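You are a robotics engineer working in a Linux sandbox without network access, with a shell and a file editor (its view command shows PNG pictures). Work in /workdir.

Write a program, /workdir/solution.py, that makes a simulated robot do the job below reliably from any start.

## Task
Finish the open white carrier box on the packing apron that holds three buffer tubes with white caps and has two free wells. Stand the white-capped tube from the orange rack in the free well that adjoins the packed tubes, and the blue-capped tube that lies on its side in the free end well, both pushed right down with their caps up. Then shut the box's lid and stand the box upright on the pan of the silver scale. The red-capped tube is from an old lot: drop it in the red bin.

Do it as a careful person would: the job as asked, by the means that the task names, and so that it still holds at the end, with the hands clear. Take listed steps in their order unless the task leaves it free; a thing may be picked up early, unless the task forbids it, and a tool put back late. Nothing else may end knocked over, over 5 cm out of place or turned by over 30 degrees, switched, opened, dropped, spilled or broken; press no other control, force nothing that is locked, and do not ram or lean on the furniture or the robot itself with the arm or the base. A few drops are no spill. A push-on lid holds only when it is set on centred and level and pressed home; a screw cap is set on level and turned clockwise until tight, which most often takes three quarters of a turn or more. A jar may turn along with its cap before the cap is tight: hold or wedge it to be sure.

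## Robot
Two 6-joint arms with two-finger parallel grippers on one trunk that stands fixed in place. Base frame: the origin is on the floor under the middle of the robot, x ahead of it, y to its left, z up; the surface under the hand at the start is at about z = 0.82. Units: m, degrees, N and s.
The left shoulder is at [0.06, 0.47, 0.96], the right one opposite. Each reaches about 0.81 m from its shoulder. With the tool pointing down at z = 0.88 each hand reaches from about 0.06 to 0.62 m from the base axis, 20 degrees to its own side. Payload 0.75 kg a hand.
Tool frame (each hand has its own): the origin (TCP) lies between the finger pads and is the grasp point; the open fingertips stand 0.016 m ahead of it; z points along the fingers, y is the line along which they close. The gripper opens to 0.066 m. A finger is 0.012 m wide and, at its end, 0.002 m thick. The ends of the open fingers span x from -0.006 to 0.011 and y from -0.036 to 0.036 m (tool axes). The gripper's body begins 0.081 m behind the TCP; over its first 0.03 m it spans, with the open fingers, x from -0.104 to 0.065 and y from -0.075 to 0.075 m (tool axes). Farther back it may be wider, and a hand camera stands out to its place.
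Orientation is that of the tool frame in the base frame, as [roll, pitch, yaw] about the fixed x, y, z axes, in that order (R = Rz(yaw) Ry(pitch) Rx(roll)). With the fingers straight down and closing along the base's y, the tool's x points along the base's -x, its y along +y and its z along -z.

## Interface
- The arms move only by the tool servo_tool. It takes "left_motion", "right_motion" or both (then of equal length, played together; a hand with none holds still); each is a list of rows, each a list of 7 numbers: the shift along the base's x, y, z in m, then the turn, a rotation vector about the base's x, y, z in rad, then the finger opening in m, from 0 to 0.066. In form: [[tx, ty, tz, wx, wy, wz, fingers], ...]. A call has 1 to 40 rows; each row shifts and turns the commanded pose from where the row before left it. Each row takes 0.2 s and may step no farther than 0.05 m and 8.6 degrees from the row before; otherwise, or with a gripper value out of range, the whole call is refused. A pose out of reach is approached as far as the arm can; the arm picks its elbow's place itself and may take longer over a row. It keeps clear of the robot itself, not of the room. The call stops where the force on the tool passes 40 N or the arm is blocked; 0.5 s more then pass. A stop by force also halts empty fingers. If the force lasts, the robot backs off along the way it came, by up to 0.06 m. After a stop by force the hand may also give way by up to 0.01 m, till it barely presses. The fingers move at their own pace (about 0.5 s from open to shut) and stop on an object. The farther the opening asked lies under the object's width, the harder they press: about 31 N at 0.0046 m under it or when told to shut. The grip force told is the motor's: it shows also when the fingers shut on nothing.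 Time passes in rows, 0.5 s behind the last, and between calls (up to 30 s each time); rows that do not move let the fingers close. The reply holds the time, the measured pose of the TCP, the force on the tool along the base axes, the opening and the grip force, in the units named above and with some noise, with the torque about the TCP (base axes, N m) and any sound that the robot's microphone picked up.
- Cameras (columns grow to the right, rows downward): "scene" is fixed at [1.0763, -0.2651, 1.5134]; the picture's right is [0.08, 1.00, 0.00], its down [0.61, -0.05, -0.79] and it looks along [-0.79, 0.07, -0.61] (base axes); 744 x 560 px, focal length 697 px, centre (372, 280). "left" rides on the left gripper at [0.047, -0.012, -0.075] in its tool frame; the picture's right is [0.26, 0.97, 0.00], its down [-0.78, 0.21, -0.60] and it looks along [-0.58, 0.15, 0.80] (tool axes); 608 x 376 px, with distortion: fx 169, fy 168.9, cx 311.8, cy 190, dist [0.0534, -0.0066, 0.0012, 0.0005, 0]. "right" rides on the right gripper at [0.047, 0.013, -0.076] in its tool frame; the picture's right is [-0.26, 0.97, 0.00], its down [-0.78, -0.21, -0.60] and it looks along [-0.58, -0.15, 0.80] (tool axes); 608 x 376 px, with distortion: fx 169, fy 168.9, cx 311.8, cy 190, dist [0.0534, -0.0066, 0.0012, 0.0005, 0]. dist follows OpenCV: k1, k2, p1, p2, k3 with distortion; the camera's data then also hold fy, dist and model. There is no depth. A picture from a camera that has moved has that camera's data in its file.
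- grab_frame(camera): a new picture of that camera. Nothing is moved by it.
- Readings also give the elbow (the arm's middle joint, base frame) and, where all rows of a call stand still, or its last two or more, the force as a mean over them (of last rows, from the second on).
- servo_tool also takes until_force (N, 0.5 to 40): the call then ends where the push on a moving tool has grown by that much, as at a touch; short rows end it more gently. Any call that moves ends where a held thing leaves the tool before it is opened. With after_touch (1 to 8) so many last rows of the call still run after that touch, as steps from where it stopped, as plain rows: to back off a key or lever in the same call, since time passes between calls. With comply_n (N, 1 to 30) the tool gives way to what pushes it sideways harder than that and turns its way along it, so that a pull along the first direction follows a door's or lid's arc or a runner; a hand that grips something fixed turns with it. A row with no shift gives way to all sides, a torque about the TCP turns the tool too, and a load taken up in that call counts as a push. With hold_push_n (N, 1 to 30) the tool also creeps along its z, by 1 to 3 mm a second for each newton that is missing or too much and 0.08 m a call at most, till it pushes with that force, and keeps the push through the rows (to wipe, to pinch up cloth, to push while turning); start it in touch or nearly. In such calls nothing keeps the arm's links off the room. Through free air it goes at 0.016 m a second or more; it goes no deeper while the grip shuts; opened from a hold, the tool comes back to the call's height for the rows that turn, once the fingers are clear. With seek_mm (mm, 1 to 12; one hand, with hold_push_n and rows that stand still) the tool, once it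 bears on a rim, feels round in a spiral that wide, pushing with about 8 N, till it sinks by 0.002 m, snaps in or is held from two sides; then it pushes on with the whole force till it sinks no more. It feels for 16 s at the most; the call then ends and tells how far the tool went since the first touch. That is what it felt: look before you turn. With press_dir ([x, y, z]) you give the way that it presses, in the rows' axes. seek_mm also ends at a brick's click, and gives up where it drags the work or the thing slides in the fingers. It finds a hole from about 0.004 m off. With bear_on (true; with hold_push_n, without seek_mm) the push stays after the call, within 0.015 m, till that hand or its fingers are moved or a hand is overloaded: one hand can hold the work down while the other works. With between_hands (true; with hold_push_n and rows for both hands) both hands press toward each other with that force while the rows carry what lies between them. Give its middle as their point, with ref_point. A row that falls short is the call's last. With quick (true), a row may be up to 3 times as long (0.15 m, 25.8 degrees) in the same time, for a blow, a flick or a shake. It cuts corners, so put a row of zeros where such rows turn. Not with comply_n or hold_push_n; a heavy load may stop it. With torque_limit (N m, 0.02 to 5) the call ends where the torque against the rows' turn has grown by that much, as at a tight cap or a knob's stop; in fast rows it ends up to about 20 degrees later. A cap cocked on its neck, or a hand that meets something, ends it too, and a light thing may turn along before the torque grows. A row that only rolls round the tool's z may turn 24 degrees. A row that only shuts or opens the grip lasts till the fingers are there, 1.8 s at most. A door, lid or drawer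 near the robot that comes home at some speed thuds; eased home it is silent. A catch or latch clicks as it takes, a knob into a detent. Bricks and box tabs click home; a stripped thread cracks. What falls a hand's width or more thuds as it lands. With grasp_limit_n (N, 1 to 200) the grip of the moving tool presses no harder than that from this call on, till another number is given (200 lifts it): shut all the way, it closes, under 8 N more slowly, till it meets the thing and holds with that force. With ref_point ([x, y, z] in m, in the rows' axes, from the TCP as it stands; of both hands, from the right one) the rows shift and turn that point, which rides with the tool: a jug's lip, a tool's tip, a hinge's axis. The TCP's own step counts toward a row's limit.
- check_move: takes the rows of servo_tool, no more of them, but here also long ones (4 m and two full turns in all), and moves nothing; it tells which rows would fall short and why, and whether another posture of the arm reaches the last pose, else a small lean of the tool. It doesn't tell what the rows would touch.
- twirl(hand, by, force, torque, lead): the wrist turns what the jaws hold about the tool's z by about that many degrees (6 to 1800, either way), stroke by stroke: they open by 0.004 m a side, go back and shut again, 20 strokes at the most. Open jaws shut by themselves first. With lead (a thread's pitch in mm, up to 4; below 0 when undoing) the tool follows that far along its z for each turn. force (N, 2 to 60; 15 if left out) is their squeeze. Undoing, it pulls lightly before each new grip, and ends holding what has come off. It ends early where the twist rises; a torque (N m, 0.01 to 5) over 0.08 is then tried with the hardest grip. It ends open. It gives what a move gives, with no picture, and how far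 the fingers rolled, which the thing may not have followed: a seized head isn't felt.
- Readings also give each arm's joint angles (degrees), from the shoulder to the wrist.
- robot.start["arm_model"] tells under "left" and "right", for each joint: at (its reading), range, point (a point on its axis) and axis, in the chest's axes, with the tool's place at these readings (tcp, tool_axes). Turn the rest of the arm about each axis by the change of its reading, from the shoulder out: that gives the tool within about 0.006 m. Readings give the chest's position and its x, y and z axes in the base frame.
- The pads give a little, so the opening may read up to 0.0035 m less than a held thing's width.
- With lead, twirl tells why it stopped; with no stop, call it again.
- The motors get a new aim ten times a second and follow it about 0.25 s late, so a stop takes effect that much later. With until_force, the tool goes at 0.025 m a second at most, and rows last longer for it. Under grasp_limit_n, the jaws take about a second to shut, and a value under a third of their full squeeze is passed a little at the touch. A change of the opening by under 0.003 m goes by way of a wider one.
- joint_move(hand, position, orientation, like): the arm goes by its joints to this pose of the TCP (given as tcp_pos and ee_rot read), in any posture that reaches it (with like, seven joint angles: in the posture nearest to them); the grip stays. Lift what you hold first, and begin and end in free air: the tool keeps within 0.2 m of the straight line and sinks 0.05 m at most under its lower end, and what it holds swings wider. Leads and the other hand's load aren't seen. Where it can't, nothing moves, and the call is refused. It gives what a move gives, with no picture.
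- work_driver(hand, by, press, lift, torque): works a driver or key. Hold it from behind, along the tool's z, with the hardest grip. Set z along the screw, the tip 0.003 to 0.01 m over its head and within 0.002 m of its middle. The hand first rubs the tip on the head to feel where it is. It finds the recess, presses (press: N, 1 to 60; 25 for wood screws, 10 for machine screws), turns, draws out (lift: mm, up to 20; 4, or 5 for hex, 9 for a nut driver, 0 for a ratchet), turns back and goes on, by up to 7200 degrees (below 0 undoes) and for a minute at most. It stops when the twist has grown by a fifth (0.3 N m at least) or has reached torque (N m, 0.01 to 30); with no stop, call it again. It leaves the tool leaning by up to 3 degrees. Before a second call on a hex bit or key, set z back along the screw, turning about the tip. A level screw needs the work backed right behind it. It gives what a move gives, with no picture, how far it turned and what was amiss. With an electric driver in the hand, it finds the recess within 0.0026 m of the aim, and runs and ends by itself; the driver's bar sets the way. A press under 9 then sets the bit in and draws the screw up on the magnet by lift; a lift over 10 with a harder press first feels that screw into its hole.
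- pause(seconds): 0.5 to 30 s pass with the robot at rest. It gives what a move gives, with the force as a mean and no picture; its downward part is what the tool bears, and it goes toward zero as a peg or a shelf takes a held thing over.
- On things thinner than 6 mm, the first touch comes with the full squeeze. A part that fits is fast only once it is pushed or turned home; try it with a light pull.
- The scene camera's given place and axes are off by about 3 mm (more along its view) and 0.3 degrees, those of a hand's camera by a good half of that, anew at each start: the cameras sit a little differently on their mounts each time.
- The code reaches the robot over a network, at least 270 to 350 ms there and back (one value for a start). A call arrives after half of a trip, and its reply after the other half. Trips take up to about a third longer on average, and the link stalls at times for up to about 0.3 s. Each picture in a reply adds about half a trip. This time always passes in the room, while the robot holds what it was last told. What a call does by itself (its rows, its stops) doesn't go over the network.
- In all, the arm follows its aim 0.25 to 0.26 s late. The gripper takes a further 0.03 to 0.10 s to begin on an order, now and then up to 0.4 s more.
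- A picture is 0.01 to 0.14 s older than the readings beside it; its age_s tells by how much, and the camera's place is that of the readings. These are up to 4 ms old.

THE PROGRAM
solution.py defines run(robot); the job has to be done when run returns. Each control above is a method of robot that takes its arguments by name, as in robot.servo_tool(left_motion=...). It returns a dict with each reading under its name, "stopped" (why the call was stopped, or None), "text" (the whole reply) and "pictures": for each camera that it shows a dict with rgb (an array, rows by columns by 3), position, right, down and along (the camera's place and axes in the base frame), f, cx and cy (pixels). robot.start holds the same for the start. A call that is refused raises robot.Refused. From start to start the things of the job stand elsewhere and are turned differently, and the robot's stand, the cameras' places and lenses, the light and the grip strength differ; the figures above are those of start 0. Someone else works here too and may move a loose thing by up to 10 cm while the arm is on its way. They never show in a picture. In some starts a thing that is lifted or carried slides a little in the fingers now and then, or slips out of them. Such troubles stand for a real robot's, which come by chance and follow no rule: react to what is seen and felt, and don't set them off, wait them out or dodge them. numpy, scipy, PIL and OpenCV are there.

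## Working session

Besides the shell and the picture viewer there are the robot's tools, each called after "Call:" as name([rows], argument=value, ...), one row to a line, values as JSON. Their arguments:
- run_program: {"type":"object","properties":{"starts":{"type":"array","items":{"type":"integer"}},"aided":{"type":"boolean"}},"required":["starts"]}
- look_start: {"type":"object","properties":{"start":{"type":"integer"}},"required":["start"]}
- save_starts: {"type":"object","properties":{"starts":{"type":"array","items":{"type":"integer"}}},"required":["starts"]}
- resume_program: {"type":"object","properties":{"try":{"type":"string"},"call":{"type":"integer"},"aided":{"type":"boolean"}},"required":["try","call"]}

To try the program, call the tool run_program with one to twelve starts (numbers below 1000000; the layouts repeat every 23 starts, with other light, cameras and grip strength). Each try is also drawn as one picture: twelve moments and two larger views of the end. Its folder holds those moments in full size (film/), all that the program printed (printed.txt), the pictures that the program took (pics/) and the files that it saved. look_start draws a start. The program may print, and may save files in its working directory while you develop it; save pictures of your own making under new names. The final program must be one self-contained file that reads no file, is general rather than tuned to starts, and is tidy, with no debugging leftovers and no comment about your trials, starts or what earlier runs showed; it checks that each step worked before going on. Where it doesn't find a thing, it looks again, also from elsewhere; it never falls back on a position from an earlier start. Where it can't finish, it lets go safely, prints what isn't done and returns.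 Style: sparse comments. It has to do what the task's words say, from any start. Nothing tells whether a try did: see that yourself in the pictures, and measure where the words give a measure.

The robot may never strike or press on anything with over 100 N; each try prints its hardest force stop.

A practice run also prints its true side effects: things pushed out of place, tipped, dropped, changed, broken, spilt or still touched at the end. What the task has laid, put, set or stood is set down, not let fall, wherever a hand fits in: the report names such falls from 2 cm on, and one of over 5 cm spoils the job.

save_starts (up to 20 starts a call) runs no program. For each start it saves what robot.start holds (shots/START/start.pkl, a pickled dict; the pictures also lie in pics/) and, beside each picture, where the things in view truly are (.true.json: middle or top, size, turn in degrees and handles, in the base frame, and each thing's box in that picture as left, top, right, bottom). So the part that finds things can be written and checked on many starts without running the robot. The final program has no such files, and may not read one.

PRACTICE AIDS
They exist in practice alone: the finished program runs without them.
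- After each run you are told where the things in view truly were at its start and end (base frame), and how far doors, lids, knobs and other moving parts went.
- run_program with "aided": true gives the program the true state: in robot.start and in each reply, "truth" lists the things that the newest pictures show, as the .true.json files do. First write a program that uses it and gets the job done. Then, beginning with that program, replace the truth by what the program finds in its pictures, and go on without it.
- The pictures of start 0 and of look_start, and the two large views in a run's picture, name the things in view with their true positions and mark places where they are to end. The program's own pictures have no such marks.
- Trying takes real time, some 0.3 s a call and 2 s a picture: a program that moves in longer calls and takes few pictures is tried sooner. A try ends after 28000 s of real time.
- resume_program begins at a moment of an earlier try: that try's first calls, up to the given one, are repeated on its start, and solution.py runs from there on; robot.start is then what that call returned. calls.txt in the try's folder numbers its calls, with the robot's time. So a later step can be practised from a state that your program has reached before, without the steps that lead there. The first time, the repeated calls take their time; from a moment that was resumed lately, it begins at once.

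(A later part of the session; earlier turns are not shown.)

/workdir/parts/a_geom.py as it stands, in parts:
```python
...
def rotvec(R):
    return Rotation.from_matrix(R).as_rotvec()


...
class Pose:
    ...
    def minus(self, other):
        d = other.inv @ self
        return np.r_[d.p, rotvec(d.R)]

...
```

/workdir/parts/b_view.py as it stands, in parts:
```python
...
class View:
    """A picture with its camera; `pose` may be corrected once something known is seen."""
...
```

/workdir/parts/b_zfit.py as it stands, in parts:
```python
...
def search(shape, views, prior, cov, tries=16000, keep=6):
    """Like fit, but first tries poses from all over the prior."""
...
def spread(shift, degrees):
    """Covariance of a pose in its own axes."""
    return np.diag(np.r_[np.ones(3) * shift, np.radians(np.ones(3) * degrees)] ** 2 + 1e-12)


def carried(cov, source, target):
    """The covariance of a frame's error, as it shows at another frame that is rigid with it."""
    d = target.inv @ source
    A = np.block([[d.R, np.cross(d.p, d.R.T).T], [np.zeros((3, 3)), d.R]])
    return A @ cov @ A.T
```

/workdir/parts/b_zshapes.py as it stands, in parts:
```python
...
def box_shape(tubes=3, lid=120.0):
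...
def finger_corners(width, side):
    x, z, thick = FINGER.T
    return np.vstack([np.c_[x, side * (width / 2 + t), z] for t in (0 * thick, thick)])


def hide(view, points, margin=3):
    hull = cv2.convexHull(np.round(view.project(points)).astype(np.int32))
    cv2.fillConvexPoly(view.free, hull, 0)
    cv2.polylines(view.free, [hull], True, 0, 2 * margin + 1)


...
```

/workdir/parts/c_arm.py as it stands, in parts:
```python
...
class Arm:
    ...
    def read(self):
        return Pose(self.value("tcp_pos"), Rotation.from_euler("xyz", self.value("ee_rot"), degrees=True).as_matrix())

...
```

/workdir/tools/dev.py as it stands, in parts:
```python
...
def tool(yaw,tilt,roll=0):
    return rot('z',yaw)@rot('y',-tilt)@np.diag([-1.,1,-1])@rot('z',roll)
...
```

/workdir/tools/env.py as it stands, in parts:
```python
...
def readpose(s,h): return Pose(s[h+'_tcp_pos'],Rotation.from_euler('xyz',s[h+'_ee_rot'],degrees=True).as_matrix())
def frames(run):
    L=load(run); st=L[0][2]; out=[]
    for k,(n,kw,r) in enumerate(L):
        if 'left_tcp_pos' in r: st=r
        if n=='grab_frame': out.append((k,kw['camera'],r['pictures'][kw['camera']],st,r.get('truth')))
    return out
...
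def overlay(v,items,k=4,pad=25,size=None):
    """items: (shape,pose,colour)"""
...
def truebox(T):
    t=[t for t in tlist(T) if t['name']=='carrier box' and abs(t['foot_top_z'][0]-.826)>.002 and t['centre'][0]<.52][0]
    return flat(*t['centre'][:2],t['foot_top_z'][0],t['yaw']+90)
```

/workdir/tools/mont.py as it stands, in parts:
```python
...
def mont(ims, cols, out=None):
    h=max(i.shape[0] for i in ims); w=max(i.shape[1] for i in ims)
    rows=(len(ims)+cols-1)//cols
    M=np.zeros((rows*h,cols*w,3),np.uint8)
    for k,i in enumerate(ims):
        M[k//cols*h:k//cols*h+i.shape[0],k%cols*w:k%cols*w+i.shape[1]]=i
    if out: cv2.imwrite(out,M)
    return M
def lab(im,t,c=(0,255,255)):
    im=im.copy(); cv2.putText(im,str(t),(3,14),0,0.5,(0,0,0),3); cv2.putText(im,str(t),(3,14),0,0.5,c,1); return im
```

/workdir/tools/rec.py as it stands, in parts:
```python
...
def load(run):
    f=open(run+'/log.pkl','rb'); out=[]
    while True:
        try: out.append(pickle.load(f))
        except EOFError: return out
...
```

```bash
cd /workdir; cat parts/b_zfit.py parts/b_zshapes.py
```

```text
# ---------------------------------------------------------------- fitting shapes to edges
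# An edge sample is a row: point, tangent, direction of its brighter side (or 0), channel, weight.

def edge_rows(points, tangents, bright=None, channel=GREY, weight=1.0):
    rows = np.zeros((len(points), 11))
    rows[:, :3], rows[:, 3:6], rows[:, 9:] = points, unit(tangents), (channel, weight)
    if bright is not None:
        rows[:, 6:9] = bright
    return rows


def segment(a, b, *look, step=2.5 * MM, **more):
    a, b = np.asarray(a, float), np.asarray(b, float)
    n = max(2, round(norm(b - a) / step))
    return edge_rows(a + np.outer((np.arange(n) + 0.5) / n, b - a), b - a, *look, **more)


def ring(centre, radius, outward=0, n=16, **look):
    """A level circle; outward is 1 if it is brighter outside, -1 if inside."""
    a = np.arange(n) * 2 * np.pi / n
    spokes = np.c_[np.cos(a), np.sin(a), 0 * a]
    return edge_rows(centre + radius * spokes, np.cross(Z, spokes), outward * spokes, **look)


def clear_of_plates(rows, eye, plates):
    """The samples that no plate (corner, side, side) hides from the eye."""
    sight, keep = eye - rows[:, :3], np.ones(len(rows), bool)
    for corner, u, v in plates:
        n = np.cross(u, v)
        s = (corner - rows[:, :3]) @ n / (sight @ n + 1e-18)
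        hit = rows[:, :3] + s[:, None] * sight - corner
        a, b = hit @ u / (u @ u), hit @ v / (v @ v)
        keep &= ~((s * np.linalg.norm(sight, axis=1) > 1.5 * MM) & (s < 1) & (a > 0) & (a < 1) & (b > 0) & (b < 1))
    return rows[keep]


def in_picture(view, pose, rows):
    """Pixels, picture normals and polarities of the samples that are in sight."""
    at = view.project(pose @ rows[:, :3])
    along = view.project(pose @ (rows[:, :3] + 0.2 * MM * rows[:, 3:6])) - at
    normal = unit(along[:, ::-1] * (-1, 1))
    toward = view.project(pose @ (rows[:, :3] + 0.2 * MM * rows[:, 6:9])) - at
    polarity = np.sign((toward * normal).sum(1))
    ahead = (view.pose.inv @ (pose @ rows[:, :3]))[:, 2] > 0.015
    keep = view.sees(at, 3) & ahead
    return rows[keep], at[keep], normal[keep], polarity[keep]


def pixel_jacobian(view, pose, points):
    base = view.project(pose @ points)
    return np.stack([(view.project(pose.nudged(1e-5 * e) @ points) - base) / 1e-5 for e in np.eye(6)], -1)


def find_edges(view, rows, at, normal, polarity, reach):
    """Offset along the normal of the likeliest edge near each sample, and its strength (0 to 1)."""
    steps = np.arange(-reach - 1.5, reach + 1.6, 0.5)
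    profile = np.zeros((len(rows), len(steps)), np.float32)
    tangent = normal[:, ::-1] * (1, -1)
    for channel in np.unique(rows[:, 9]).astype(int):
        m = rows[:, 9] == channel
        line = at[m, None] + steps[:, None] * normal[m, None]
        profile[m] = sum(sample(view.channels[channel], line + s * tangent[m, None], cv2.INTER_CUBIC) for s in (-1, 0, 1)) / 3
    slope = profile[:, 2:] - profile[:, :-2]
    slope = np.where(polarity[:, None] == 0, np.abs(slope), slope * polarity[:, None])
    left, mid, right, steps = slope[:, :-2], slope[:, 1:-1], slope[:, 2:], steps[2:-2]
    strength = np.maximum(mid, 0) / (np.abs(mid) + 0.03)
    merit = np.where((mid >= left) & (mid >= right), np.sqrt(np.maximum(mid, 0)), 0) * np.exp(-(steps / reach) ** 2)
    i, best = np.arange(len(rows)), merit.argmax(1)
    l, m, r = left[i, best], mid[i, best], right[i, best]
    offset = steps[best] + 0.25 * np.clip((l - r) / np.minimum(l - 2 * m + r, -1e-6), -1, 1)
    return offset, np.where(merit[i, best] > 0, strength[i, best], 0)


class Fit:
    def __init__(self, pose, cov, score, seen, cost):
        self.pose, self.cov, self.score, self.seen, self.cost = pose, cov, score, seen, cost
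        self.merit = score - 0.006 * cost


def fit(shape, views, prior, cov, begin=None, reaches=(4, 3, 2, 1.5, 1.5)):
    """Moves a shape from its prior pose onto the edges in the views."""
    pose, known = begin or prior, np.linalg.inv(cov)
    for reach in reaches:
        J, offsets, weights, wanted = [np.zeros((0, 6))], [[]], [[]], 1e-9
        for view in views:
            rows, at, normal, polarity = in_picture(view, pose, shape(pose.inv @ view.pose.p))
            if len(rows):
                offset, strength = find_edges(view, rows, at, normal, polarity, reach)
                J.append(np.einsum("ni,nij->nj", normal, pixel_jacobian(view, pose, rows[:, :3])))
                offsets.append(offset)
                weights.append(strength * rows[:, 10])
                wanted += rows[:, 10].sum()
        J, offsets, weights = np.vstack(J), np.concatenate(offsets), np.concatenate(weights)
        d, pull = np.zeros(6), prior.minus(pose)
        for width in np.linspace(reach, 0.3 * reach, 4):
            w = weights / (1 + ((offsets - J @ d) / width) ** 2) ** 2
            info = J.T @ (w[:, None] * J) + known
            d = np.linalg.solve(info, J.T @ (w * offsets) + known @ pull)
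        pose = pose.nudged(d)
    score = (weights * np.exp(-((offsets - J @ d) / 0.9) ** 2)).sum() / max(wanted, 12)
    away = pose.minus(prior)
    return Fit(pose, np.linalg.inv(info), score, wanted, away @ known @ away)


def agreement(view, rows, pixels, normal, polarity, blur):
    """How well the picture's slopes suit the samples, for many trial placings at once."""
    u = np.clip(pixels[..., 0] + 0.5, 0, view.width - 1).astype(int)
    v = np.clip(pixels[..., 1] + 0.5, 0, view.height - 1).astype(int)
    slope = view.slopes(blur)[rows[:, 9].astype(int), v, u]
    across = slope[..., 0] * normal[:, 0] + slope[..., 1] * normal[:, 1]
    across = np.where(polarity == 0, np.abs(across), np.maximum(across * polarity, 0))
    return across ** 2 @ rows[:, 10]


def search(shape, views, prior, cov, tries=16000, keep=6):
    """Like fit, but first tries poses from all over the prior."""
    random, root, known = np.random.default_rng(0), np.linalg.cholesky(cov), np.linalg.inv(cov)
    sights = [(view, *in_picture(view, prior, shape(prior.inv @ view.pose.p))) for view in views]
    sights = [(view, *[a[::1 + len(a) // 130] for a in rest]) for view, *rest in sights if len(rest[0])]
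    if not sights:
        return Fit(prior, cov, 0.0, 0.0, 0.0)
    J = np.concatenate([pixel_jacobian(view, prior, rows[:, :3]) for view, rows, *_ in sights]).reshape(-1, 6)
    motion = J.T @ J / len(J)

    def rate(nudges, blur):
        turns, total = Rotation.from_rotvec(nudges[:, 3:]).as_matrix(), 0
        for view, rows, _, normal, polarity in sights:
            pixels = view.project(prior @ (rows[:, :3] @ turns.transpose(0, 2, 1) + nudges[:, None, :3]))
            total += agreement(view, rows, pixels, normal, polarity, blur)
        return total / sum(s[1][:, 10].sum() for s in sights) - 0.002 * (nudges @ known * nudges).sum(1)

    def peaks(nudges, scores, n, apart):
        found = []
        while len(found) < n and scores.max() > -9:
            found.append(nudges[scores.argmax()])
            d = nudges - found[-1]
            scores = np.where((d @ motion * d).sum(1) < apart ** 2, -9, scores)
        return np.array(found)

    nudges = random.standard_normal((tries, 6)) @ root.T * 1.15
    nudges = peaks(nudges, np.concatenate([rate(part, 2.0) for part in np.array_split(nudges, 8)]), 5 * keep, 3)
    for size in (1.2, 0.6):
        near = np.linalg.cholesky(np.linalg.inv(motion / size ** 2 + 4 * known))
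        trials = nudges[:, None] + np.vstack([np.zeros(6), random.standard_normal((60, 6)) @ near.T])
        scores = rate(trials.reshape(-1, 6), 1.2).reshape(len(nudges), -1)
        nudges = trials[np.arange(len(nudges)), scores.argmax(1)]
    fits = [fit(shape, views, prior, cov, prior.nudged(d), (3, 2, 1.5)) for d in peaks(nudges, scores.max(1), keep, 2)]
    best = max(fits, key=lambda f: f.merit)
    return fit(shape, views, prior, cov, best.pose, (2.5, 2, 1.5, 1.5))


def spread(shift, degrees):
    """Covariance of a pose in its own axes."""
    return np.diag(np.r_[np.ones(3) * shift, np.radians(np.ones(3) * degrees)] ** 2 + 1e-12)


def carried(cov, source, target):
    """The covariance of a frame's error, as it shows at another frame that is rigid with it."""
    d = target.inv @ source
    A = np.block([[d.R, np.cross(d.p, d.R.T).T], [np.zeros((3, 3)), d.R]])
    return A @ cov @ A.T


# ---------------------------------------------------------------- the things
# The carrier's frame: origin under its middle, x toward the hinge, y toward the packed end.

BOX_X, BOX_Y, BOX_TOP, CARD = 11 * MM, 40 * MM, 51 * MM, 0.6 * MM
PITCH, WELL_FLOOR, WELL_MOUTH = 15 * MM, 2 * MM, 32 * MM
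LID, FLAP = 22 * MM, 11 * MM
TUBE, CAP, CAP_R, BODY_R = 47 * MM, 9 * MM, 6.5 * MM, 5.25 * MM
STRIPE = (28.7 * MM, 1.8 * MM, 32.8 * MM)


def lid_axes(lid):
    a = np.radians(lid)
    return np.array([-np.cos(a), 0, np.sin(a)]), np.array([-np.sin(a), 0, -np.cos(a)])


def box_plates(lid):
    a, b, h = BOX_X - CARD / 2, BOX_Y - CARD / 2, BOX_TOP
    out, inward = lid_axes(lid)
    hinge = np.array([BOX_X, -b, h])
    return [(np.array([-a, -b, 0]), 2 * b * Y, h * Z), (np.array([a, -b, 0]), 2 * b * Y, h * Z),
            (np.array([-a, -b, 0]), 2 * a * X, h * Z), (np.array([-a, b, 0]), 2 * a * X, h * Z),
            (hinge, 2 * b * Y, LID * out), (hinge + LID * out, 2 * b * Y, FLAP * inward)]


def box_shape(tubes=3, lid=120.0):
    a, b, h, c = BOX_X, BOX_Y, BOX_TOP, CARD
    level, thick, reach = STRIPE
    top = WELL_FLOOR + TUBE
    rim = [segment((c - a, c - b, h), (c - a, b - c, h), -X)]
    rim += [segment((c - a, s * (b - c), h), (a - c, s * (b - c), h), s * Y, step=1.5 * MM) for s in (-1, 1)]
    caps = [ring((0, (2 - i) * PITCH, top), 6.2 * MM, -1, 14) for i in range(min(tubes, 4))]
    stripe = [segment((-a, -reach, level + s * thick / 2), (-a, reach, level + s * thick / 2), -s * Z, BLUE, 0.7)
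              for s in (-1, 1)]

    def shape(eye):
        front, back, ends = eye[0] < -a, eye[0] > a, [eye[1] < -b, eye[1] > b]
        parts = (rim + caps if lid > 45 else []) + (stripe if eye[0] < -a - 0.25 * norm(eye - level * Z) else [])
        for sx, side in ((-1, front), (1, back)):
            if side:
                parts.append(segment((sx * a, -b, 0), (sx * a, b, 0), weight=0.6))
            for sy, end in zip((-1, 1), ends):
                if side or end:
                    parts.append(segment((sx * a, sy * b, 0), (sx * a, sy * b, h), weight=0.7))
        for sy, end in zip((-1, 1), ends):
            if end:
                parts.append(segment((-a, sy * b, 0), (a, sy * b, 0), weight=0.6))
        out, _ = lid_axes(lid)
        corners = [np.array([a, s * b, h]) for s in (-1, 1)]
        parts += [segment(p, p + LID * out, weight=0.4) for p in corners]
        parts.append(segment(corners[0] + LID * out, corners[1] + LID * out, weight=0.4))
        if lid <= 45 or back:
            parts.append(segment(*corners, weight=0.4))
        return clear_of_plates(np.vstack(parts), eye, box_plates(lid))

    return shape


# A finger's inner face in the tool's x and z, and its thickness there.
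FINGER = np.array([[-2, 16, 2], [8.5, 16, 2], [19, -20, 12], [30, -52, 19], [26, -60, 19], [-16, -60, 19],
                   [-17, -52, 19], [-10, -20, 12]]) * MM


def finger_corners(width, side):
    x, z, thick = FINGER.T
    return np.vstack([np.c_[x, side * (width / 2 + t), z] for t in (0 * thick, thick)])


def hide(view, points, margin=3):
    hull = cv2.convexHull(np.round(view.project(points)).astype(np.int32))
    cv2.fillConvexPoly(view.free, hull, 0)
    cv2.polylines(view.free, [hull], True, 0, 2 * margin + 1)


def block_points(low, high, step=0.02):
    axes = [np.linspace(a, b, int((b - a) / step) + 2) for a, b in zip(low, high)]
    return np.stack(np.meshgrid(*axes), -1).reshape(-1, 3)


HAND_BODY = np.vstack([block_points(np.array(low) * MM, np.array(high) * MM) for low, high in (
    ((-22, -75, -125), (30, 75, -81)), ((35, -24, -100), (65, 24, -75)),
    ((-104, -23, -125), (-25, 23, -81)), ((-35, -35, -235), (35, 35, -130)))])
```

```bash
cd /workdir; cat parts/c_arm.py exp1.py tools/rec.py tools/env.py tools/mont.py tools/tab.py
```

```text
# ---------------------------------------------------------------- arms

JOINTS = [0, 1, 3, 4, 5, 6]
OPEN = 0.066


class Chain:
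    """Forward and inverse kinematics of one arm."""

    def __init__(self, start, side):
        model, chest = start["arm_model"][side], np.array(start["chest position"])
        self.at = np.radians(model["at"])[JOINTS]
        self.low, self.high = np.radians(model["range"])[JOINTS].T
        self.points = np.array(model["point"])[JOINTS] + chest
        self.axes = unit(np.array(model["axis"])[JOINTS])
        self.tool = Pose(model["tcp"] + chest, Rotation.from_matrix(np.array(model["tool_axes"]).T).as_matrix())
        self.shoulder = self.points[1]

    def links(self, q):
        R, t, axes, points = np.eye(3), np.zeros(3), [], []
        for axis, point, change in zip(self.axes, self.points, q - self.at):
            axes.append(R @ axis)
            points.append(R @ point + t)
            step = turn(axis * change)
            R, t = R @ step, t + R @ (point - step @ point)
        return Pose(t, R) @ self.tool, np.array(axes), np.array(points)

    def jacobian(self, q):
        now, axes, points = self.links(q)
        return np.vstack([np.cross(axes, now.p - points).T, axes.T])

    def forward(self, q):
        return self.links(q)[0]

    def inverse(self, goal, q, steps=40):
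        """Joint angles near q for a pose, or None."""
        for _ in range(steps):
            now, axes, points = self.links(q)
            miss = np.r_[goal.p - now.p, 0.3 * rotvec(goal.R @ now.R.T)]
            if norm(miss) < 2e-6:
                return q
            J = np.vstack([np.cross(axes, now.p - points).T, 0.3 * axes.T])
            d = np.linalg.solve(J.T @ J + (1e-7 + 0.02 * miss @ miss) * np.eye(6), J.T @ miss)
            q = q + d * min(1.0, 0.5 / np.abs(d).max())
        return q if norm(miss) < 2e-4 else None


class Play:
    """Learns by how much each joint's command must lead it: friction, sag and a drifting rest.

    The last six states are the error in the commanded pose that the program keeps track of."""

    def __init__(self):
        self.state = np.radians(np.r_[0.2, 1.05, 0.45, 0.22, 0.22, 0.25, 0, 2.4, 0.8, 2, 1.5, 0, np.zeros(12)])
        self.cov = np.diag(np.radians(np.r_[0.08, 0.25, 0.15, 0.1, 0.1, 0.12, 0, 0.8, 0.8, 1.5, 1.5, 0, [0.1] * 6, [0] * 6]) ** 2)
        self.forget_command()

    def forget_command(self):
        self.cov[18:, :] = self.cov[:, 18:] = 0
        self.cov[18:, 18:] = spread(0.01, 1.5)

    def lead(self, J, way):
        return self.state[:6] * way + self.state[6:12] * J[2] + self.state[12:18]

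    def learn(self, J, R, lag, way, travel):
        self.cov[12:18, 12:18] += np.diag(np.radians(0.02 + 0.004 * np.degrees(travel) * np.ones(6)) ** 2)
        inverse = J.T @ np.linalg.inv(J @ J.T + 1e-5 * np.eye(6))
        H = np.hstack([np.diag(way), np.diag(J[2]), np.eye(6), inverse[:, :3], inverse[:, 3:] @ R])
        noise = np.diag(np.where(way == 0, self.state[:6], 0) ** 2 + np.radians(0.08) ** 2)
        noise = noise + inverse @ spread(0.2 * MM, 0.15) @ inverse.T
        gain = self.cov @ H.T @ np.linalg.inv(H @ self.cov @ H.T + noise)
        self.state += gain @ (lag - self.lead(J, way))
        self.cov -= gain @ H @ self.cov
        self.state[:6] = np.maximum(self.state[:6], np.radians(0.03))
        error, self.state[18:] = self.state[18:].copy(), 0
        return error


class Arm:
    def __init__(self, rig, side):
        self.rig, self.side = rig, side
        self.chain = Chain(rig.state, side)
        self.play = Play()
        self.command = self.read
        self.aim = self.q
        self.opening = OPEN
        self.learn(np.zeros(6), 0.0)

    def value(self, name):
        return self.rig.state[f"{self.side}_{name}"]

    @property
    def read(self):
        return Pose(self.value("tcp_pos"), Rotation.from_euler("xyz", self.value("ee_rot"), degrees=True).as_matrix())

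    @property
    def q(self):
        coarse = np.radians(self.value("joint angles"))[JOINTS]
        now, axes, points = self.chain.links(coarse)
        J = np.cross(axes, now.p - points).T
        return coarse + J.T @ np.linalg.solve(J @ J.T + 1e-3 * np.eye(3), self.read.p - now.p)

    @property
    def width(self):
        return self.value("grip_width")

    def send(self, poses, opening=None, **options):
        if opening is not None:
            self.opening = float(np.clip(opening, 0.0, OPEN))
        rows = []
        for pose in poses:
            d, w = pose.p - self.command.p, rotvec(pose.R @ self.command.R.T)
            n = int(max(norm(d) / 0.049, np.degrees(norm(w)) / 8.4)) + 1
            rows += [[*map(float, np.r_[d, w] / n), self.opening]] * n
            self.command = pose
        for i in range(0, len(rows), 40):
            self.rig.state = self.rig.robot.servo_tool(**{f"{self.side}_motion": rows[i:i + 40]}, **options)
            if self.rig.state["stopped"]:
                self.command, self.aim = self.read, self.q
                self.play.forget_command()
                self.learn(np.zeros(6), 0.0)
                return False
        return True

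    def learn(self, way, travel):
        q = self.q
        error = self.play.learn(self.chain.jacobian(q), self.read.R, self.aim - q, way, travel)
        self.command = Pose(self.command.p - error[:3], self.command.R @ turn(-error[3:]))
        aim = self.chain.inverse(self.command, self.aim)
        self.aim = self.aim if aim is None else aim

    def follow(self, path, opening=None, free=True, **options):
        """Runs through joint angles, each command leading by the joint's play."""
        start = before = self.q
        aims, way = [], np.zeros(6)
        for q in path:
            J = self.chain.jacobian(q)
            moving = np.abs(q - before) > np.radians(0.02)
            way = np.where(moving, np.sign(q - before), way)
            resting = np.clip(self.aim, q + self.play.lead(J, -0.7), q + self.play.lead(J, 0.7))
            if not aims:
                aims.append(np.where(moving, before + self.play.lead(J, 0.8 * way), resting))
            self.aim = np.where(way != 0, q + self.play.lead(J, way), resting)
            aims.append(self.aim)
            before = np.where(moving, q, before)
        done = self.send([self.chain.forward(q) for q in aims], opening, **options)
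        if done and free:
            went = self.q - start
            sure = (np.abs(went) > np.radians(0.12)) & ((np.sign(went) == way) | (np.abs(went) > 0.05))
            self.learn(np.where(sure, way, 0), np.abs(went).max())
        return done

    def line(self, goal, step=0.02):
        """Joint angles along the straight way to a pose as it would be read."""
        begin, q, path = self.read, self.q, []
        d = goal.minus(begin)
        n = int(max(norm(d[:3]) / step, np.degrees(norm(d[3:])) / 6)) + 1
        for i in range(1, n + 1):
            q = self.chain.inverse(begin.toward(goal, i / n), q)
            if q is None:
                raise Failed(f"the {self.side} arm does not reach")
            path.append(q)
        return path

    def sweep(self, goal, begin=None):
        """Joint angles along the straight way in joint space."""
        begin = self.q if begin is None else begin
        poses = [self.chain.forward(begin + (goal - begin) * s) for s in np.linspace(0, 1, 9)]
        steps = np.array([b.minus(a) for a, b in zip(poses, poses[1:])])
        n = int(8 * max(np.linalg.norm(steps[:, :3], axis=1).max() / 0.035,
                        np.degrees(np.linalg.norm(steps[:, 3:], axis=1).max()) / 7.5,
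                        np.degrees(np.abs(goal - begin).max()) / 80)) + 1
        return [begin + (goal - begin) * i / n for i in range(1, n + 1)]


import sys; sys.path.insert(0,'/workdir/tools')
from rec import Rec,note
class Rig:
    def __init__(s,robot): s.robot=robot; s.state=robot.start
def run(robot):
    robot=Rec(robot); rig=Rig(robot); L,R=Arm(rig,'left'),Arm(rig,'right')
    T=robot.start['truth']; T=T['things'] if isinstance(T,dict) else T
    by=[t for t in T if t['name']=='carrier box' and t['centre'][0]<.45][0]['centre'][1]
    rng=np.random.default_rng(1); tgt=np.array([.4,by,.86])
    for a,o,sg in ((L,R,1),(R,L,-1)):
        o.follow(o.sweep(np.radians([10,-10,100,0,80,10])))
        mount=a.read.inv@View(robot.start['pictures'][a.side]).pose; n=0
        while n<16:
            Rt=tool_axes(-sg*50+rng.uniform(-60,60),rng.uniform(0,65),rng.choice([0,0,180,90,-90])+rng.uniform(-30,30))
            look=Rt@mount.R@unit([rng.uniform(-.4,.4),rng.uniform(-.6,-.2),1])
            if look[2]>-.5 or look[0]<.05: continue
            goal=Pose(tgt-look*rng.uniform(.14,.24)-Rt@mount.p,Rt)
            q=a.chain.inverse(goal,np.radians([45,20,80,0,50,rng.uniform(-150,150)]),100)
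            if q is None or (q<a.chain.low+.1).any() or (q>a.chain.high-.1).any() or q[4]<.25 or q[2]<.5 or abs(q[3])>1.8: continue
            path=a.sweep(q); pts=np.vstack([HAND_BODY,finger_corners(OPEN,1),finger_corners(OPEN,-1)])
            if min((a.chain.forward(x)@pts)[:,2].min() for x in path)<.935: continue
            a.follow(path); n+=1
            note(a.side[0],np.degrees(q).round(0),'err',((a.read.p-goal.p)*1e3).round(1),np.degrees(goal.minus(a.read)[3:]).round(1),np.degrees(a.play.state[:12]).round(2),rig.state['stopped'] or '')
            robot.grab_frame(camera=a.side)
import pickle, numpy as np
np.set_printoptions(suppress=True,linewidth=170,precision=4)
class Rec:
    def __init__(s,robot):
        s._r=robot; s.start=robot.start; s.Refused=robot.Refused; s.truth=robot.start.get('truth')
        s.f=open('log.pkl','wb'); s.put(('start',{},robot.start)); s.n=0
    def put(s,x): pickle.dump(x,s.f); s.f.flush()
    def __getattr__(s,n):
        def f(**kw):
            r=getattr(s._r,n)(**kw); s.put((n,kw,r)); s.n+=1
            if r.get('truth'): s.truth=r['truth']
            return r
        return f
def load(run):
    f=open(run+'/log.pkl','rb'); out=[]
    while True:
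        try: out.append(pickle.load(f))
        except EOFError: return out
_log=[]
def note(*a):
    if not _log: _log.append(open('notes.txt','w'))
    print(*a,file=_log[0],flush=True)
import sys,glob,pickle,json,time; sys.path.insert(0,'/workdir/tools')
from rec import load
from mont import mont,lab
for _f in sorted(glob.glob('/workdir/parts/*.py')): exec(compile(open(_f).read(),_f,'exec'))
def start(i): return pickle.load(open(f'/workdir/shots/{i}/start.pkl','rb'))
def readpose(s,h): return Pose(s[h+'_tcp_pos'],Rotation.from_euler('xyz',s[h+'_ee_rot'],degrees=True).as_matrix())
def frames(run):
    L=load(run); st=L[0][2]; out=[]
    for k,(n,kw,r) in enumerate(L):
        if 'left_tcp_pos' in r: st=r
        if n=='grab_frame': out.append((k,kw['camera'],r['pictures'][kw['camera']],st,r.get('truth')))
    return out
def bgr(v): return np.ascontiguousarray(v.rgb[...,::-1])
def overlay(v,items,k=4,pad=25,size=None):
    """items: (shape,pose,colour)"""
    pts=[(in_picture(v,p,s(p.inv@v.pose.p))[1],c) for s,p,c in items]
    allp=np.vstack([p for p,c in pts]+[np.zeros((0,2))])
    if not len(allp): allp=np.array([[300,180.]])
    c=(allp.min(0)+allp.max(0))/2; half=(allp.max(0)-allp.min(0)).max()/2+pad
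    size=size or 480; k=size/(2*half)
    M=np.array([[k,0,size/2-k*c[0]],[0,k,size/2-k*c[1]]])
    im=cv2.warpAffine(bgr(v),M,(size,size),flags=cv2.INTER_CUBIC)
    for p,col in pts:
        for u in p: cv2.circle(im,tuple(np.round((M@[*u,1])*16).astype(int)),20,col,-1,cv2.LINE_AA,4)
    return im
def tlist(T): return T['things'] if isinstance(T,dict) else T
def truebox(T):
    t=[t for t in tlist(T) if t['name']=='carrier box' and abs(t['foot_top_z'][0]-.826)>.002 and t['centre'][0]<.52][0]
    return flat(*t['centre'][:2],t['foot_top_z'][0],t['yaw']+90)
import sys, cv2, numpy as np
def mont(ims, cols, out=None):
    h=max(i.shape[0] for i in ims); w=max(i.shape[1] for i in ims)
    rows=(len(ims)+cols-1)//cols
    M=np.zeros((rows*h,cols*w,3),np.uint8)
    for k,i in enumerate(ims):
        M[k//cols*h:k//cols*h+i.shape[0],k%cols*w:k%cols*w+i.shape[1]]=i
    if out: cv2.imwrite(out,M)
    return M
def lab(im,t,c=(0,255,255)):
    im=im.copy(); cv2.putText(im,str(t),(3,14),0,0.5,(0,0,0),3); cv2.putText(im,str(t),(3,14),0,0.5,c,1); return im
import json,pickle,sys
import numpy as np
def things(i):
    out=[]
    for c in ('scene','left','right'):
        for t in json.load(open(f'/workdir/shots/{i}/pics/000_{c}.true.json'))['things']:
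            t.pop('box',None)
            if t not in out: out.append(t)
    return out
if __name__=='__main__':
  names=set()
  for i in range(0,40):
    T=things(i); s=pickle.load(open(f'shots/{i}/start.pkl','rb'))
    names|={t['name'] for t in T}
    def g(n,f=lambda t:True):
        r=[t for t in T if t['name'].startswith(n) and f(t)]
        return (r[0].get('centre',r[0].get('top')),r[0].get('yaw')) if r else None
    b=g('carrier box',lambda t:t['foot_top_z'][0]<0.823)
    print(i,'box',b,'blue',g('loose'),'red',g('red-c'),'wh',g('packed',lambda t:t['centre'][0]>b[0][0]+.1),'bin',g('reject'),'pan',g('check scale pan'))
    print('     L',s['left_tcp_pos'],'R',s['right_tcp_pos'],'cam',s['pictures']['scene']['position'],s['pictures']['scene']['f'],s['pictures']['left']['f'],s['pictures']['right']['f'], s['arm_model']['left']['point'][1],s['chest position'])
  print(names)
```

View /workdir/start0/pics/000_scene.png

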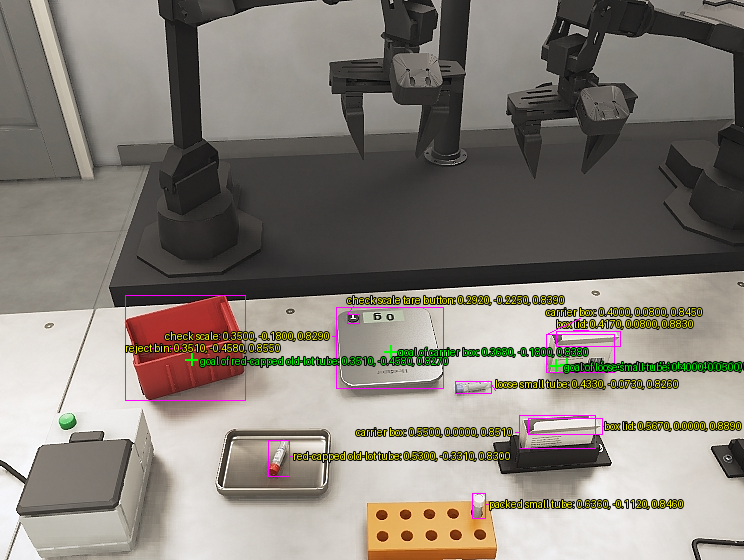

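```bash
cd /workdir; cat > t.py <<'E'
exec(open('tools/env.py').read())
out={}
for run in ['007_start0','007_start3','007_start8']:
    L=load('runs/'+run); B=truebox(L[0][2]['truth']); res=[]; ims=[]
    for k,cam,pic,st,tr in frames('runs/'+run):
        v=View(pic); tool=readpose(st,cam); w=st[cam+'_grip_width']
        for s in (-1,1): hide(v,tool@finger_corners(w,s))
        cov=carried(spread(.008,4),tool,B)+spread(.002,.5)
        f=search(box_shape(),[v],B,cov,tries=24000)
        E=B@f.pose.inv   # true = E @ read
        d=(E@tool).minus(tool)
        res.append(dict(k=k,cam=cam,q=st[cam+'_joint angles'],tool=(tool.p,tool.R),fit=(f.pose.p,f.pose.R),cov=f.cov,score=f.score,B=(B.p,B.R),cam_pose=(v.pose.p,v.pose.R)))
        print(run,k,cam[0],np.round(st[cam+'_joint angles']).astype(int),'%.2f'%f.score,'base dp',((E@tool).p-tool.p).round(4)*1e3,'w',np.degrees(rotvec(E.R)).round(1),'tool w',np.degrees(d[3:]).round(1))
        ims.append(lab(overlay(v,[(box_shape(),f.pose,(0,0,255))],size=240),'%d %.2f'%(k,f.score)))
    out[run]=res; mont(ims,8,f'v/{run}.png')
pickle.dump(out,open('v/fits007.pkl','wb'))
E
time python t.py
```

```text
007_start0 3 l [ 58   7   0  98 -11  53  15] 0.63 base dp [1.9 3.  2.6] w [0.8 1.2 2.3] tool w [-0.6  1.6 -2.1]
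007_start0 5 l [43 20  0 78  1 77 10] 0.65 base dp [0.1 4.8 2.4] w [0.6 0.5 2. ] tool w [-0.4  0.7 -2. ]
007_start0 7 l [ 57  18   0  78 -19  63 -72] 0.68 base dp [7.  4.2 3.7] w [0.1 3.2 2. ] tool w [ 2.8 -1.3 -2.2]
007_start0 9 l [ 71  13   0 100 -44  55  67] 0.65 base dp [4.6 4.1 4.7] w [-0.6  0.6  1.9] tool w [-0.5  0.7 -1.8]
007_start0 11 l [ 52  20   0  76   3  81 -64] 0.68 base dp [3.6 3.9 5.4] w [1.7 2.4 1.6] tool w [ 2.8  0.5 -1.8]
007_start0 13 l [ 59  24   0  70 -12  74  28] 0.63 base dp [-6.8  6.6  1.2] w [-0.7 -3.   1.9] tool w [-1.6 -2.7 -1.7]
007_start0 15 l [  44   -4    0  118    3   35 -168] 0.67 base dp [1.8 4.5 3.7] w [1.  2.7 0.9] tool w [ 0.1 -2.6 -1.5]
007_start0 17 l [50 18  0 76 -5 75 19] 0.68 base dp [-0.3  0.9  4.6] w [1.9 0.6 2.7] tool w [-1.9  1.6 -2.3]
007_start0 19 l [  40    2    0  110   22   37 -114] 0.74 base dp [-1.9  2.7  1.4] w [0.4 2.  0.7] tool w [ 1.4 -0.6 -1.5]
007_start0 21 l [ 39  16   0  87  23  67 -57] 0.66 base dp [-2.1  3.9  1.5] w [0.9 1.2 0.9] tool w [ 0.7  0.8 -1.4]
007_start0 23 l [57 44  0 40 -3 95 46] 0.61 base dp [1.2 3.2 2.3] w [1.6 0.6 2.2] tool w [-1.5  0.9 -2.1]
007_start0 25 l [ 62   6   0 103 -20  56  53] 0.61 base dp [4.6 3.3 3.1] w [0.5 1.4 2.6] tool w [-1.1  1.5 -2.3]
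007_start0 27 l [ 58  21   0  72  -8  81 147] 0.67 base dp [-0.6 11.6  5.6] w [-1.5  0.1  1.5] tool w [-0.   1.3 -1.7]
007_start0 29 l [  61   17    0   88  -18   61 -103] 0.69 base dp [-0.1  1.1  2.6] w [2.  0.1 2.6] tool w [ 2.7  0.6 -1.7]
007_start0 31 l [52 35  0 53 -1 87  5] 0.67 base dp [0.3 1.3 2.7] w [2.1 0.5 2.1] tool w [-1.2  1.9 -2. ]
007_start0 33 l [ 52   5   0  98 -18  57  20] 0.62 base dp [1.8 4.6 2.9] w [0.1 0.9 2.5] tool w [-0.6  1.2 -2.3]
007_start0 36 r [ 49  33   0  62 -19  60  25] 0.00 base dp [0. 0. 0.] w [0. 0. 0.] tool w [0. 0. 0.]
007_start0 38 r [ 44  24   0  78 -43  31  27] 0.00 base dp [0. 0. 0.] w [0. 0. 0.] tool w [0. 0. 0.]
007_start0 40 r [ 37  29   0  72 -16  45  20] 0.00 base dp [0. 0. 0.] w [0. 0. 0.] tool w [0. 0. 0.]
007_start0 42 r [ 46  35   0  54 -33  54  18] 0.00 base dp [0. 0. 0.] w [0. 0. 0.] tool w [0. 0. 0.]
007_start0 44 r [36 39  0 52 -1 88 29] 0.00 base dp [0. 0. 0.] w [0. 0. 0.] tool w [0. 0. 0.]
007_start0 46 r [ 45  19   0  83 -41  37  38] 0.00 base dp [0. 0. 0.] w [0. 0. 0.] tool w [0. 0. 0.]
007_start0 48 r [43 25  0 75 -7 75 55] 0.00 base dp [0. 0. 0.] w [0. 0. 0.] tool w [0. 0. 0.]
007_start0 50 r [ 47  28   0  71 -41  38  30] 0.00 base dp [0. 0. 0.] w [0. 0. 0.] tool w [0. 0. 0.]
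007_start0 52 r [ 37  30   0  65 -15  49   9] 0.00 base dp [0. 0. 0.] w [0. 0. 0.] tool w [0. 0. 0.]
007_start0 54 r [ 44  22   0  79 -34  50  40] 0.00 base dp [0. 0. 0.] w [0. 0. 0.] tool w [0. 0. 0.]
007_start0 56 r [ 41  40   0  55 -14  46   4] 0.00 base dp [0. 0. 0.] w [0. 0. 0.] tool w [0. 0. 0.]
007_start0 58 r [ 50  27   0  73 -23  59  48] 0.00 base dp [0. 0. 0.] w [0. 0. 0.] tool w [0. 0. 0.]
007_start0 60 r [ 43  43   0  46 -21  73  27] 0.00 base dp [0. 0. 0.] w [0. 0. 0.] tool w [0. 0. 0.]
007_start0 62 r [ 78  46   0  33 -26  49 -85] 0.00 base dp [0. 0. 0.] w [0. 0. 0.] tool w [0. 0. 0.]
007_start0 64 r [ 50  47   0  36 -30  75  24] 0.00 base dp [0. 0. 0.] w [0. 0. 0.] tool w [0. 0. 0.]
007_start0 66 r [ 56  13   0 109 -78  34 113] 0.00 base dp [0. 0. 0.] w [0. 0. 0.] tool w [0. 0. 0.]
007_start3 3 l [ 54  -1   0 107 -10  50  11] 0.60 base dp [1.3 0.2 1.3] w [ 1.8 -0.6 -1.4] tool w [-0.9  0.7  2. ]
007_start3 5 l [38 14  0 87  1 74  5] 0.60 base dp [0.4 3.  0.7] w [ 1.2 -0.8 -1.5] tool w [-1.4  0.   1.6]
007_start3 7 l [ 53  10   0  89 -18  58 -75] 0.70 base dp [10.3 -1.6  4.9] w [ 2.8  1.6 -0.4] tool w [2.9 0.5 1.4]
007_start3 9 l [ 69   5   0 111 -45  51  67] 0.60 base dp [ 3.5 -2.4  4.5] w [ 1.2 -0.2 -1.8] tool w [ 0.2 -0.1  2.1]
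007_start3 11 l [ 48  13   0  87   3  78 -68] 0.61 base dp [-4.9  5.7 -4. ] w [ 1.  -4.3 -1.5] tool w [-3.3  2.7  1.7]
007_start3 13 l [ 55  16   0  83 -12  69  25] 0.57 base dp [ 2.2 -1.8  0.9] w [ 2.2 -0.6 -0.9] tool w [-1.9  0.6  1.6]
007_start3 15 l [46 11  0 85 -4 72 15] 0.56 base dp [ 8.8 -1.1  2.9] w [ 2.5  2.4 -1. ] tool w [-0.6  3.3  1.2]
007_start3 17 l [  33   -4    0  117   27   39 -124] 0.68 base dp [-0.5  2.4 -1.5] w [ 1.8 -0.7 -2.2] tool w [1.3 0.3 2.6]
007_start3 19 l [ 34  10   0  94  24  67 -63] 0.60 base dp [-2.2  3.5 -1.7] w [ 1.5 -1.1 -1.9] tool w [-0.3  1.6  2.1]
007_start3 21 l [54 32  0 60 -2 86 44] 0.53 base dp [ 1.  -1.6  0.2] w [ 2.  -1.  -1.1] tool w [-2.1 -0.6  1.1]
007_start3 23 l [ 58  -2   0 112 -20  53  50] 0.58 base dp [ 1.5 -2.6  2.5] w [ 1.8 -0.5 -0.5] tool w [-1.5  0.1  1.2]
007_start3 25 l [ 54  12   0  85  -7  77 143] 0.65 base dp [ 3.3 10.1  6.8] w [-2.5 -1.1 -2. ] tool w [1.2 2.7 1.6]
007_start3 27 l [  58    8    0  101  -18   56 -105] 0.59 base dp [ 3.1 -2.8  2.6] w [ 3.8 -1.6 -1. ] tool w [2.9 1.9 2.5]
007_start3 29 l [48 26  0 68  0 81  1] 0.57 base dp [-0.2 -1.   0.4] w [ 2.5 -1.3 -1.2] tool w [-2.5  1.   1.4]
007_start3 31 l [ 47  -2   0 106 -17  55  15] 0.57 base dp [0.9 0.  3.3] w [ 2.2 -0.5 -0.6] tool w [-1.6  0.8  1.5]
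007_start3 33 l [ 46  15   0  81   0  83 -86] 0.63 base dp [7.3 2.7 5.2] w [ 2.6  1.2 -1.6] tool w [2.6 1.1 1.6]
007_start3 36 r [ 62  -7   0 136 -72  51 129] 0.00 base dp [0. 0. 0.] w [0. 0. 0.] tool w [0. 0. 0.]
007_start3 38 r [ 51  10   0  94 -27  56  68] 0.00 base dp [0. 0. 0.] w [0. 0. 0.] tool w [0. 0. 0.]
007_start3 40 r [30 19  0 81  2 26 -5] 0.00 base dp [0. 0. 0.] w [0. 0. 0.] tool w [0. 0. 0.]
007_start3 42 r [ 35  35   0  47 -12  62  12] 0.00 base dp [0. 0. 0.] w [0. 0. 0.] tool w [0. 0. 0.]
007_start3 44 r [30 32  0 64  1 61 13] 0.00 base dp [0. 0. 0.] w [0. 0. 0.] tool w [0. 0. 0.]
007_start3 46 r [33 39  0 47 -2 89 29] 0.00 base dp [0. 0. 0.] w [0. 0. 0.] tool w [0. 0. 0.]
007_start3 48 r [ 45  16   0  88 -17  64  66] 0.00 base dp [0. 0. 0.] w [0. 0. 0.] tool w [0. 0. 0.]
007_start3 50 r [40 20  0 82 -8 32 21] 0.00 base dp [0. 0. 0.] w [0. 0. 0.] tool w [0. 0. 0.]
007_start3 52 r [ 40  12   0  94 -40  30  48] 0.00 base dp [0. 0. 0.] w [0. 0. 0.] tool w [0. 0. 0.]
007_start3 54 r [35 17  0 88 -9 55 43] 0.00 base dp [0. 0. 0.] w [0. 0. 0.] tool w [0. 0. 0.]
007_start3 56 r [ 44  22   0  64 -30  50  23] 0.00 base dp [0. 0. 0.] w [0. 0. 0.] tool w [0. 0. 0.]
007_start3 58 r [34 27  0 66 -3 73 41] 0.00 base dp [0. 0. 0.] w [0. 0. 0.] tool w [0. 0. 0.]
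007_start3 60 r [39 45  0 42 -1 56 10] 0.00 base dp [0. 0. 0.] w [0. 0. 0.] tool w [0. 0. 0.]
007_start3 62 r [ 51  -4   0 117 -27  51  92] 0.00 base dp [0. 0. 0.] w [0. 0. 0.] tool w [0. 0. 0.]
007_start3 64 r [37 41  0 54 -4 42 13] 0.00 base dp [0. 0. 0.] w [0. 0. 0.] tool w [0. 0. 0.]
007_start3 66 r [39 25  0 65 -6 84 50] 0.00 base dp [0. 0. 0.] w [0. 0. 0.] tool w [0. 0. 0.]
007_start8 3 l [ 58   7   0  97 -11  54  15] 0.67 base dp [-1.8  2.6  3.6] w [-2.9  3.1  1.1] tool w [ 3.4  0.1 -2.7]
007_start8 5 l [43 20  0 78  0 77 10] 0.70 base dp [ 1.9 -1.5  8.9] w [-2.5  4.6  0.7] tool w [ 4.5  2.5 -1.1]
007_start8 7 l [ 57  17   0  79 -19  62 -71] 0.76 base dp [8.4 2.9 3.6] w [-2.2  6.3  0.3] tool w [ 3.3 -5.4 -2.3]
007_start8 9 l [ 71  13   0 100 -43  55  66] 0.69 base dp [-1.3  5.9 -1.7] w [-1.1  4.5  1.4] tool w [ 1.8  3.9 -2.2]
007_start8 11 l [ 52  20   0  77   4  81 -64] 0.77 base dp [-2.5  0.6  4.2] w [-3.8  2.2  0.5] tool w [ 0.3 -4.4 -0.5]
007_start8 13 l [ 59  24   0  69 -13  74  28] 0.67 base dp [-10.7   4.3  -0.4] w [-3.8 -0.5 -0.3] tool w [ 2.9 -2.4 -0.8]
007_start8 15 l [  43   -4    0  118    4   36 -169] 0.69 base dp [5.5 3.2 8.7] w [-2.7  2.6  1.2] tool w [-2.5 -0.5 -2.9]
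007_start8 17 l [50 18  0 76 -5 74 19] 0.65 base dp [-11.9   3.2   1.1] w [-4.4 -1.2 -0.2] tool w [ 3.  -3.3 -0.5]
007_start8 19 l [  40    2    0  111   22   37 -114] 0.79 base dp [4.5 5.3 7.6] w [-3.6  0.9  1.7] tool w [-2.5 -1.6 -2.8]
007_start8 21 l [ 39  16   0  87  23  67 -57] 0.70 base dp [ 7.4  0.  14.4] w [-2.5  3.9  0.7] tool w [ 3.4 -2.6 -2. ]
007_start8 23 l [57 44  0 39 -3 95 46] 0.65 base dp [-2.  -0.6  4.3] w [-2.9  3.4 -0.5] tool w [3.5 2.8 0.3]
007_start8 25 l [ 62   7   0 103 -20  56  54] 0.68 base dp [-2.7  2.8  2.4] w [-2.6  4.   1.1] tool w [ 2.9  3.1 -2.4]
007_start8 27 l [ 58  21   0  72  -8  82 146] 0.70 base dp [-2.6 -1.6  4.5] w [-2.7  3.2 -0.1] tool w [-3.1  2.9 -0.4]
007_start8 29 l [  61   17    0   89  -18   61 -102] 0.67 base dp [-8.7  1.  -2.3] w [-1.6 -1.8  1.1] tool w [-1.4  1.7 -1.5]
007_start8 31 l [52 36  0 52 -1 88  5] 0.73 base dp [-2.8 -0.1  4.6] w [-3.   2.4 -0.3] tool w [ 3.8 -0.5 -0.1]
007_start8 33 l [ 52   5   0  98 -19  57  21] 0.67 base dp [-3.4  3.5  1. ] w [-3.   2.7  1. ] tool w [ 3.3  0.5 -2.5]
007_start8 36 r [ 37  24   0  88 -14  16  15] 0.00 base dp [0. 0. 0.] w [0. 0. 0.] tool w [0. 0. 0.]
007_start8 38 r [ 51  42   0  48 -20  65  26] 0.00 base dp [0. 0. 0.] w [0. 0. 0.] tool w [0. 0. 0.]
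007_start8 40 r [ 46  31   0  67 -43  36  27] 0.00 base dp [0. 0. 0.] w [0. 0. 0.] tool w [0. 0. 0.]
007_start8 42 r [ 40  37   0  60 -17  50  21] 0.00 base dp [0. 0. 0.] w [0. 0. 0.] tool w [0. 0. 0.]
007_start8 44 r [ 49  47   0  34 -32  62  15] 0.00 base dp [0. 0. 0.] w [0. 0. 0.] tool w [0. 0. 0.]
007_start8 46 r [ 46  26   0  82 -20  26  37] 0.00 base dp [0. 0. 0.] w [0. 0. 0.] tool w [0. 0. 0.]
007_start8 48 r [ 44  23   0  90 -53  28  64] 0.00 base dp [0. 0. 0.] w [0. 0. 0.] tool w [0. 0. 0.]
007_start8 50 r [ 48  28   0  71 -40  41  38] 0.00 base dp [0. 0. 0.] w [0. 0. 0.] tool w [0. 0. 0.]
007_start8 52 r [ 49  36   0  57 -38  44  28] 0.00 base dp [0. 0. 0.] w [0. 0. 0.] tool w [0. 0. 0.]
007_start8 54 r [ 40  39   0  51 -16  54  11] 0.00 base dp [0. 0. 0.] w [0. 0. 0.] tool w [0. 0. 0.]
007_start8 56 r [ 46  31   0  66 -33  54  38] 0.00 base dp [0. 0. 0.] w [0. 0. 0.] tool w [0. 0. 0.]
007_start8 58 r [ 44  51   0  37 -15  54   6] 0.00 base dp [0. 0. 0.] w [0. 0. 0.] tool w [0. 0. 0.]
007_start8 60 r [ 50  36   0  60 -23  63  47] 0.00 base dp [0. 0. 0.] w [0. 0. 0.] tool w [0. 0. 0.]
007_start8 62 r [ 79  43   0  46 -31  40 -78] 0.00 base dp [0. 0. 0.] w [0. 0. 0.] tool w [0. 0. 0.]
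007_start8 64 r [ 45  32   0  72 -15  32  17] 0.00 base dp [0. 0. 0.] w [0. 0. 0.] tool w [0. 0. 0.]
007_start8 66 r [ 56  19   0  98 -71  35 104] 0.00 base dp [0. 0. 0.] w [0. 0. 0.] tool w [0. 0. 0.]
real	1m8.491s
user	1m13.279s
sys	0m5.629s
```

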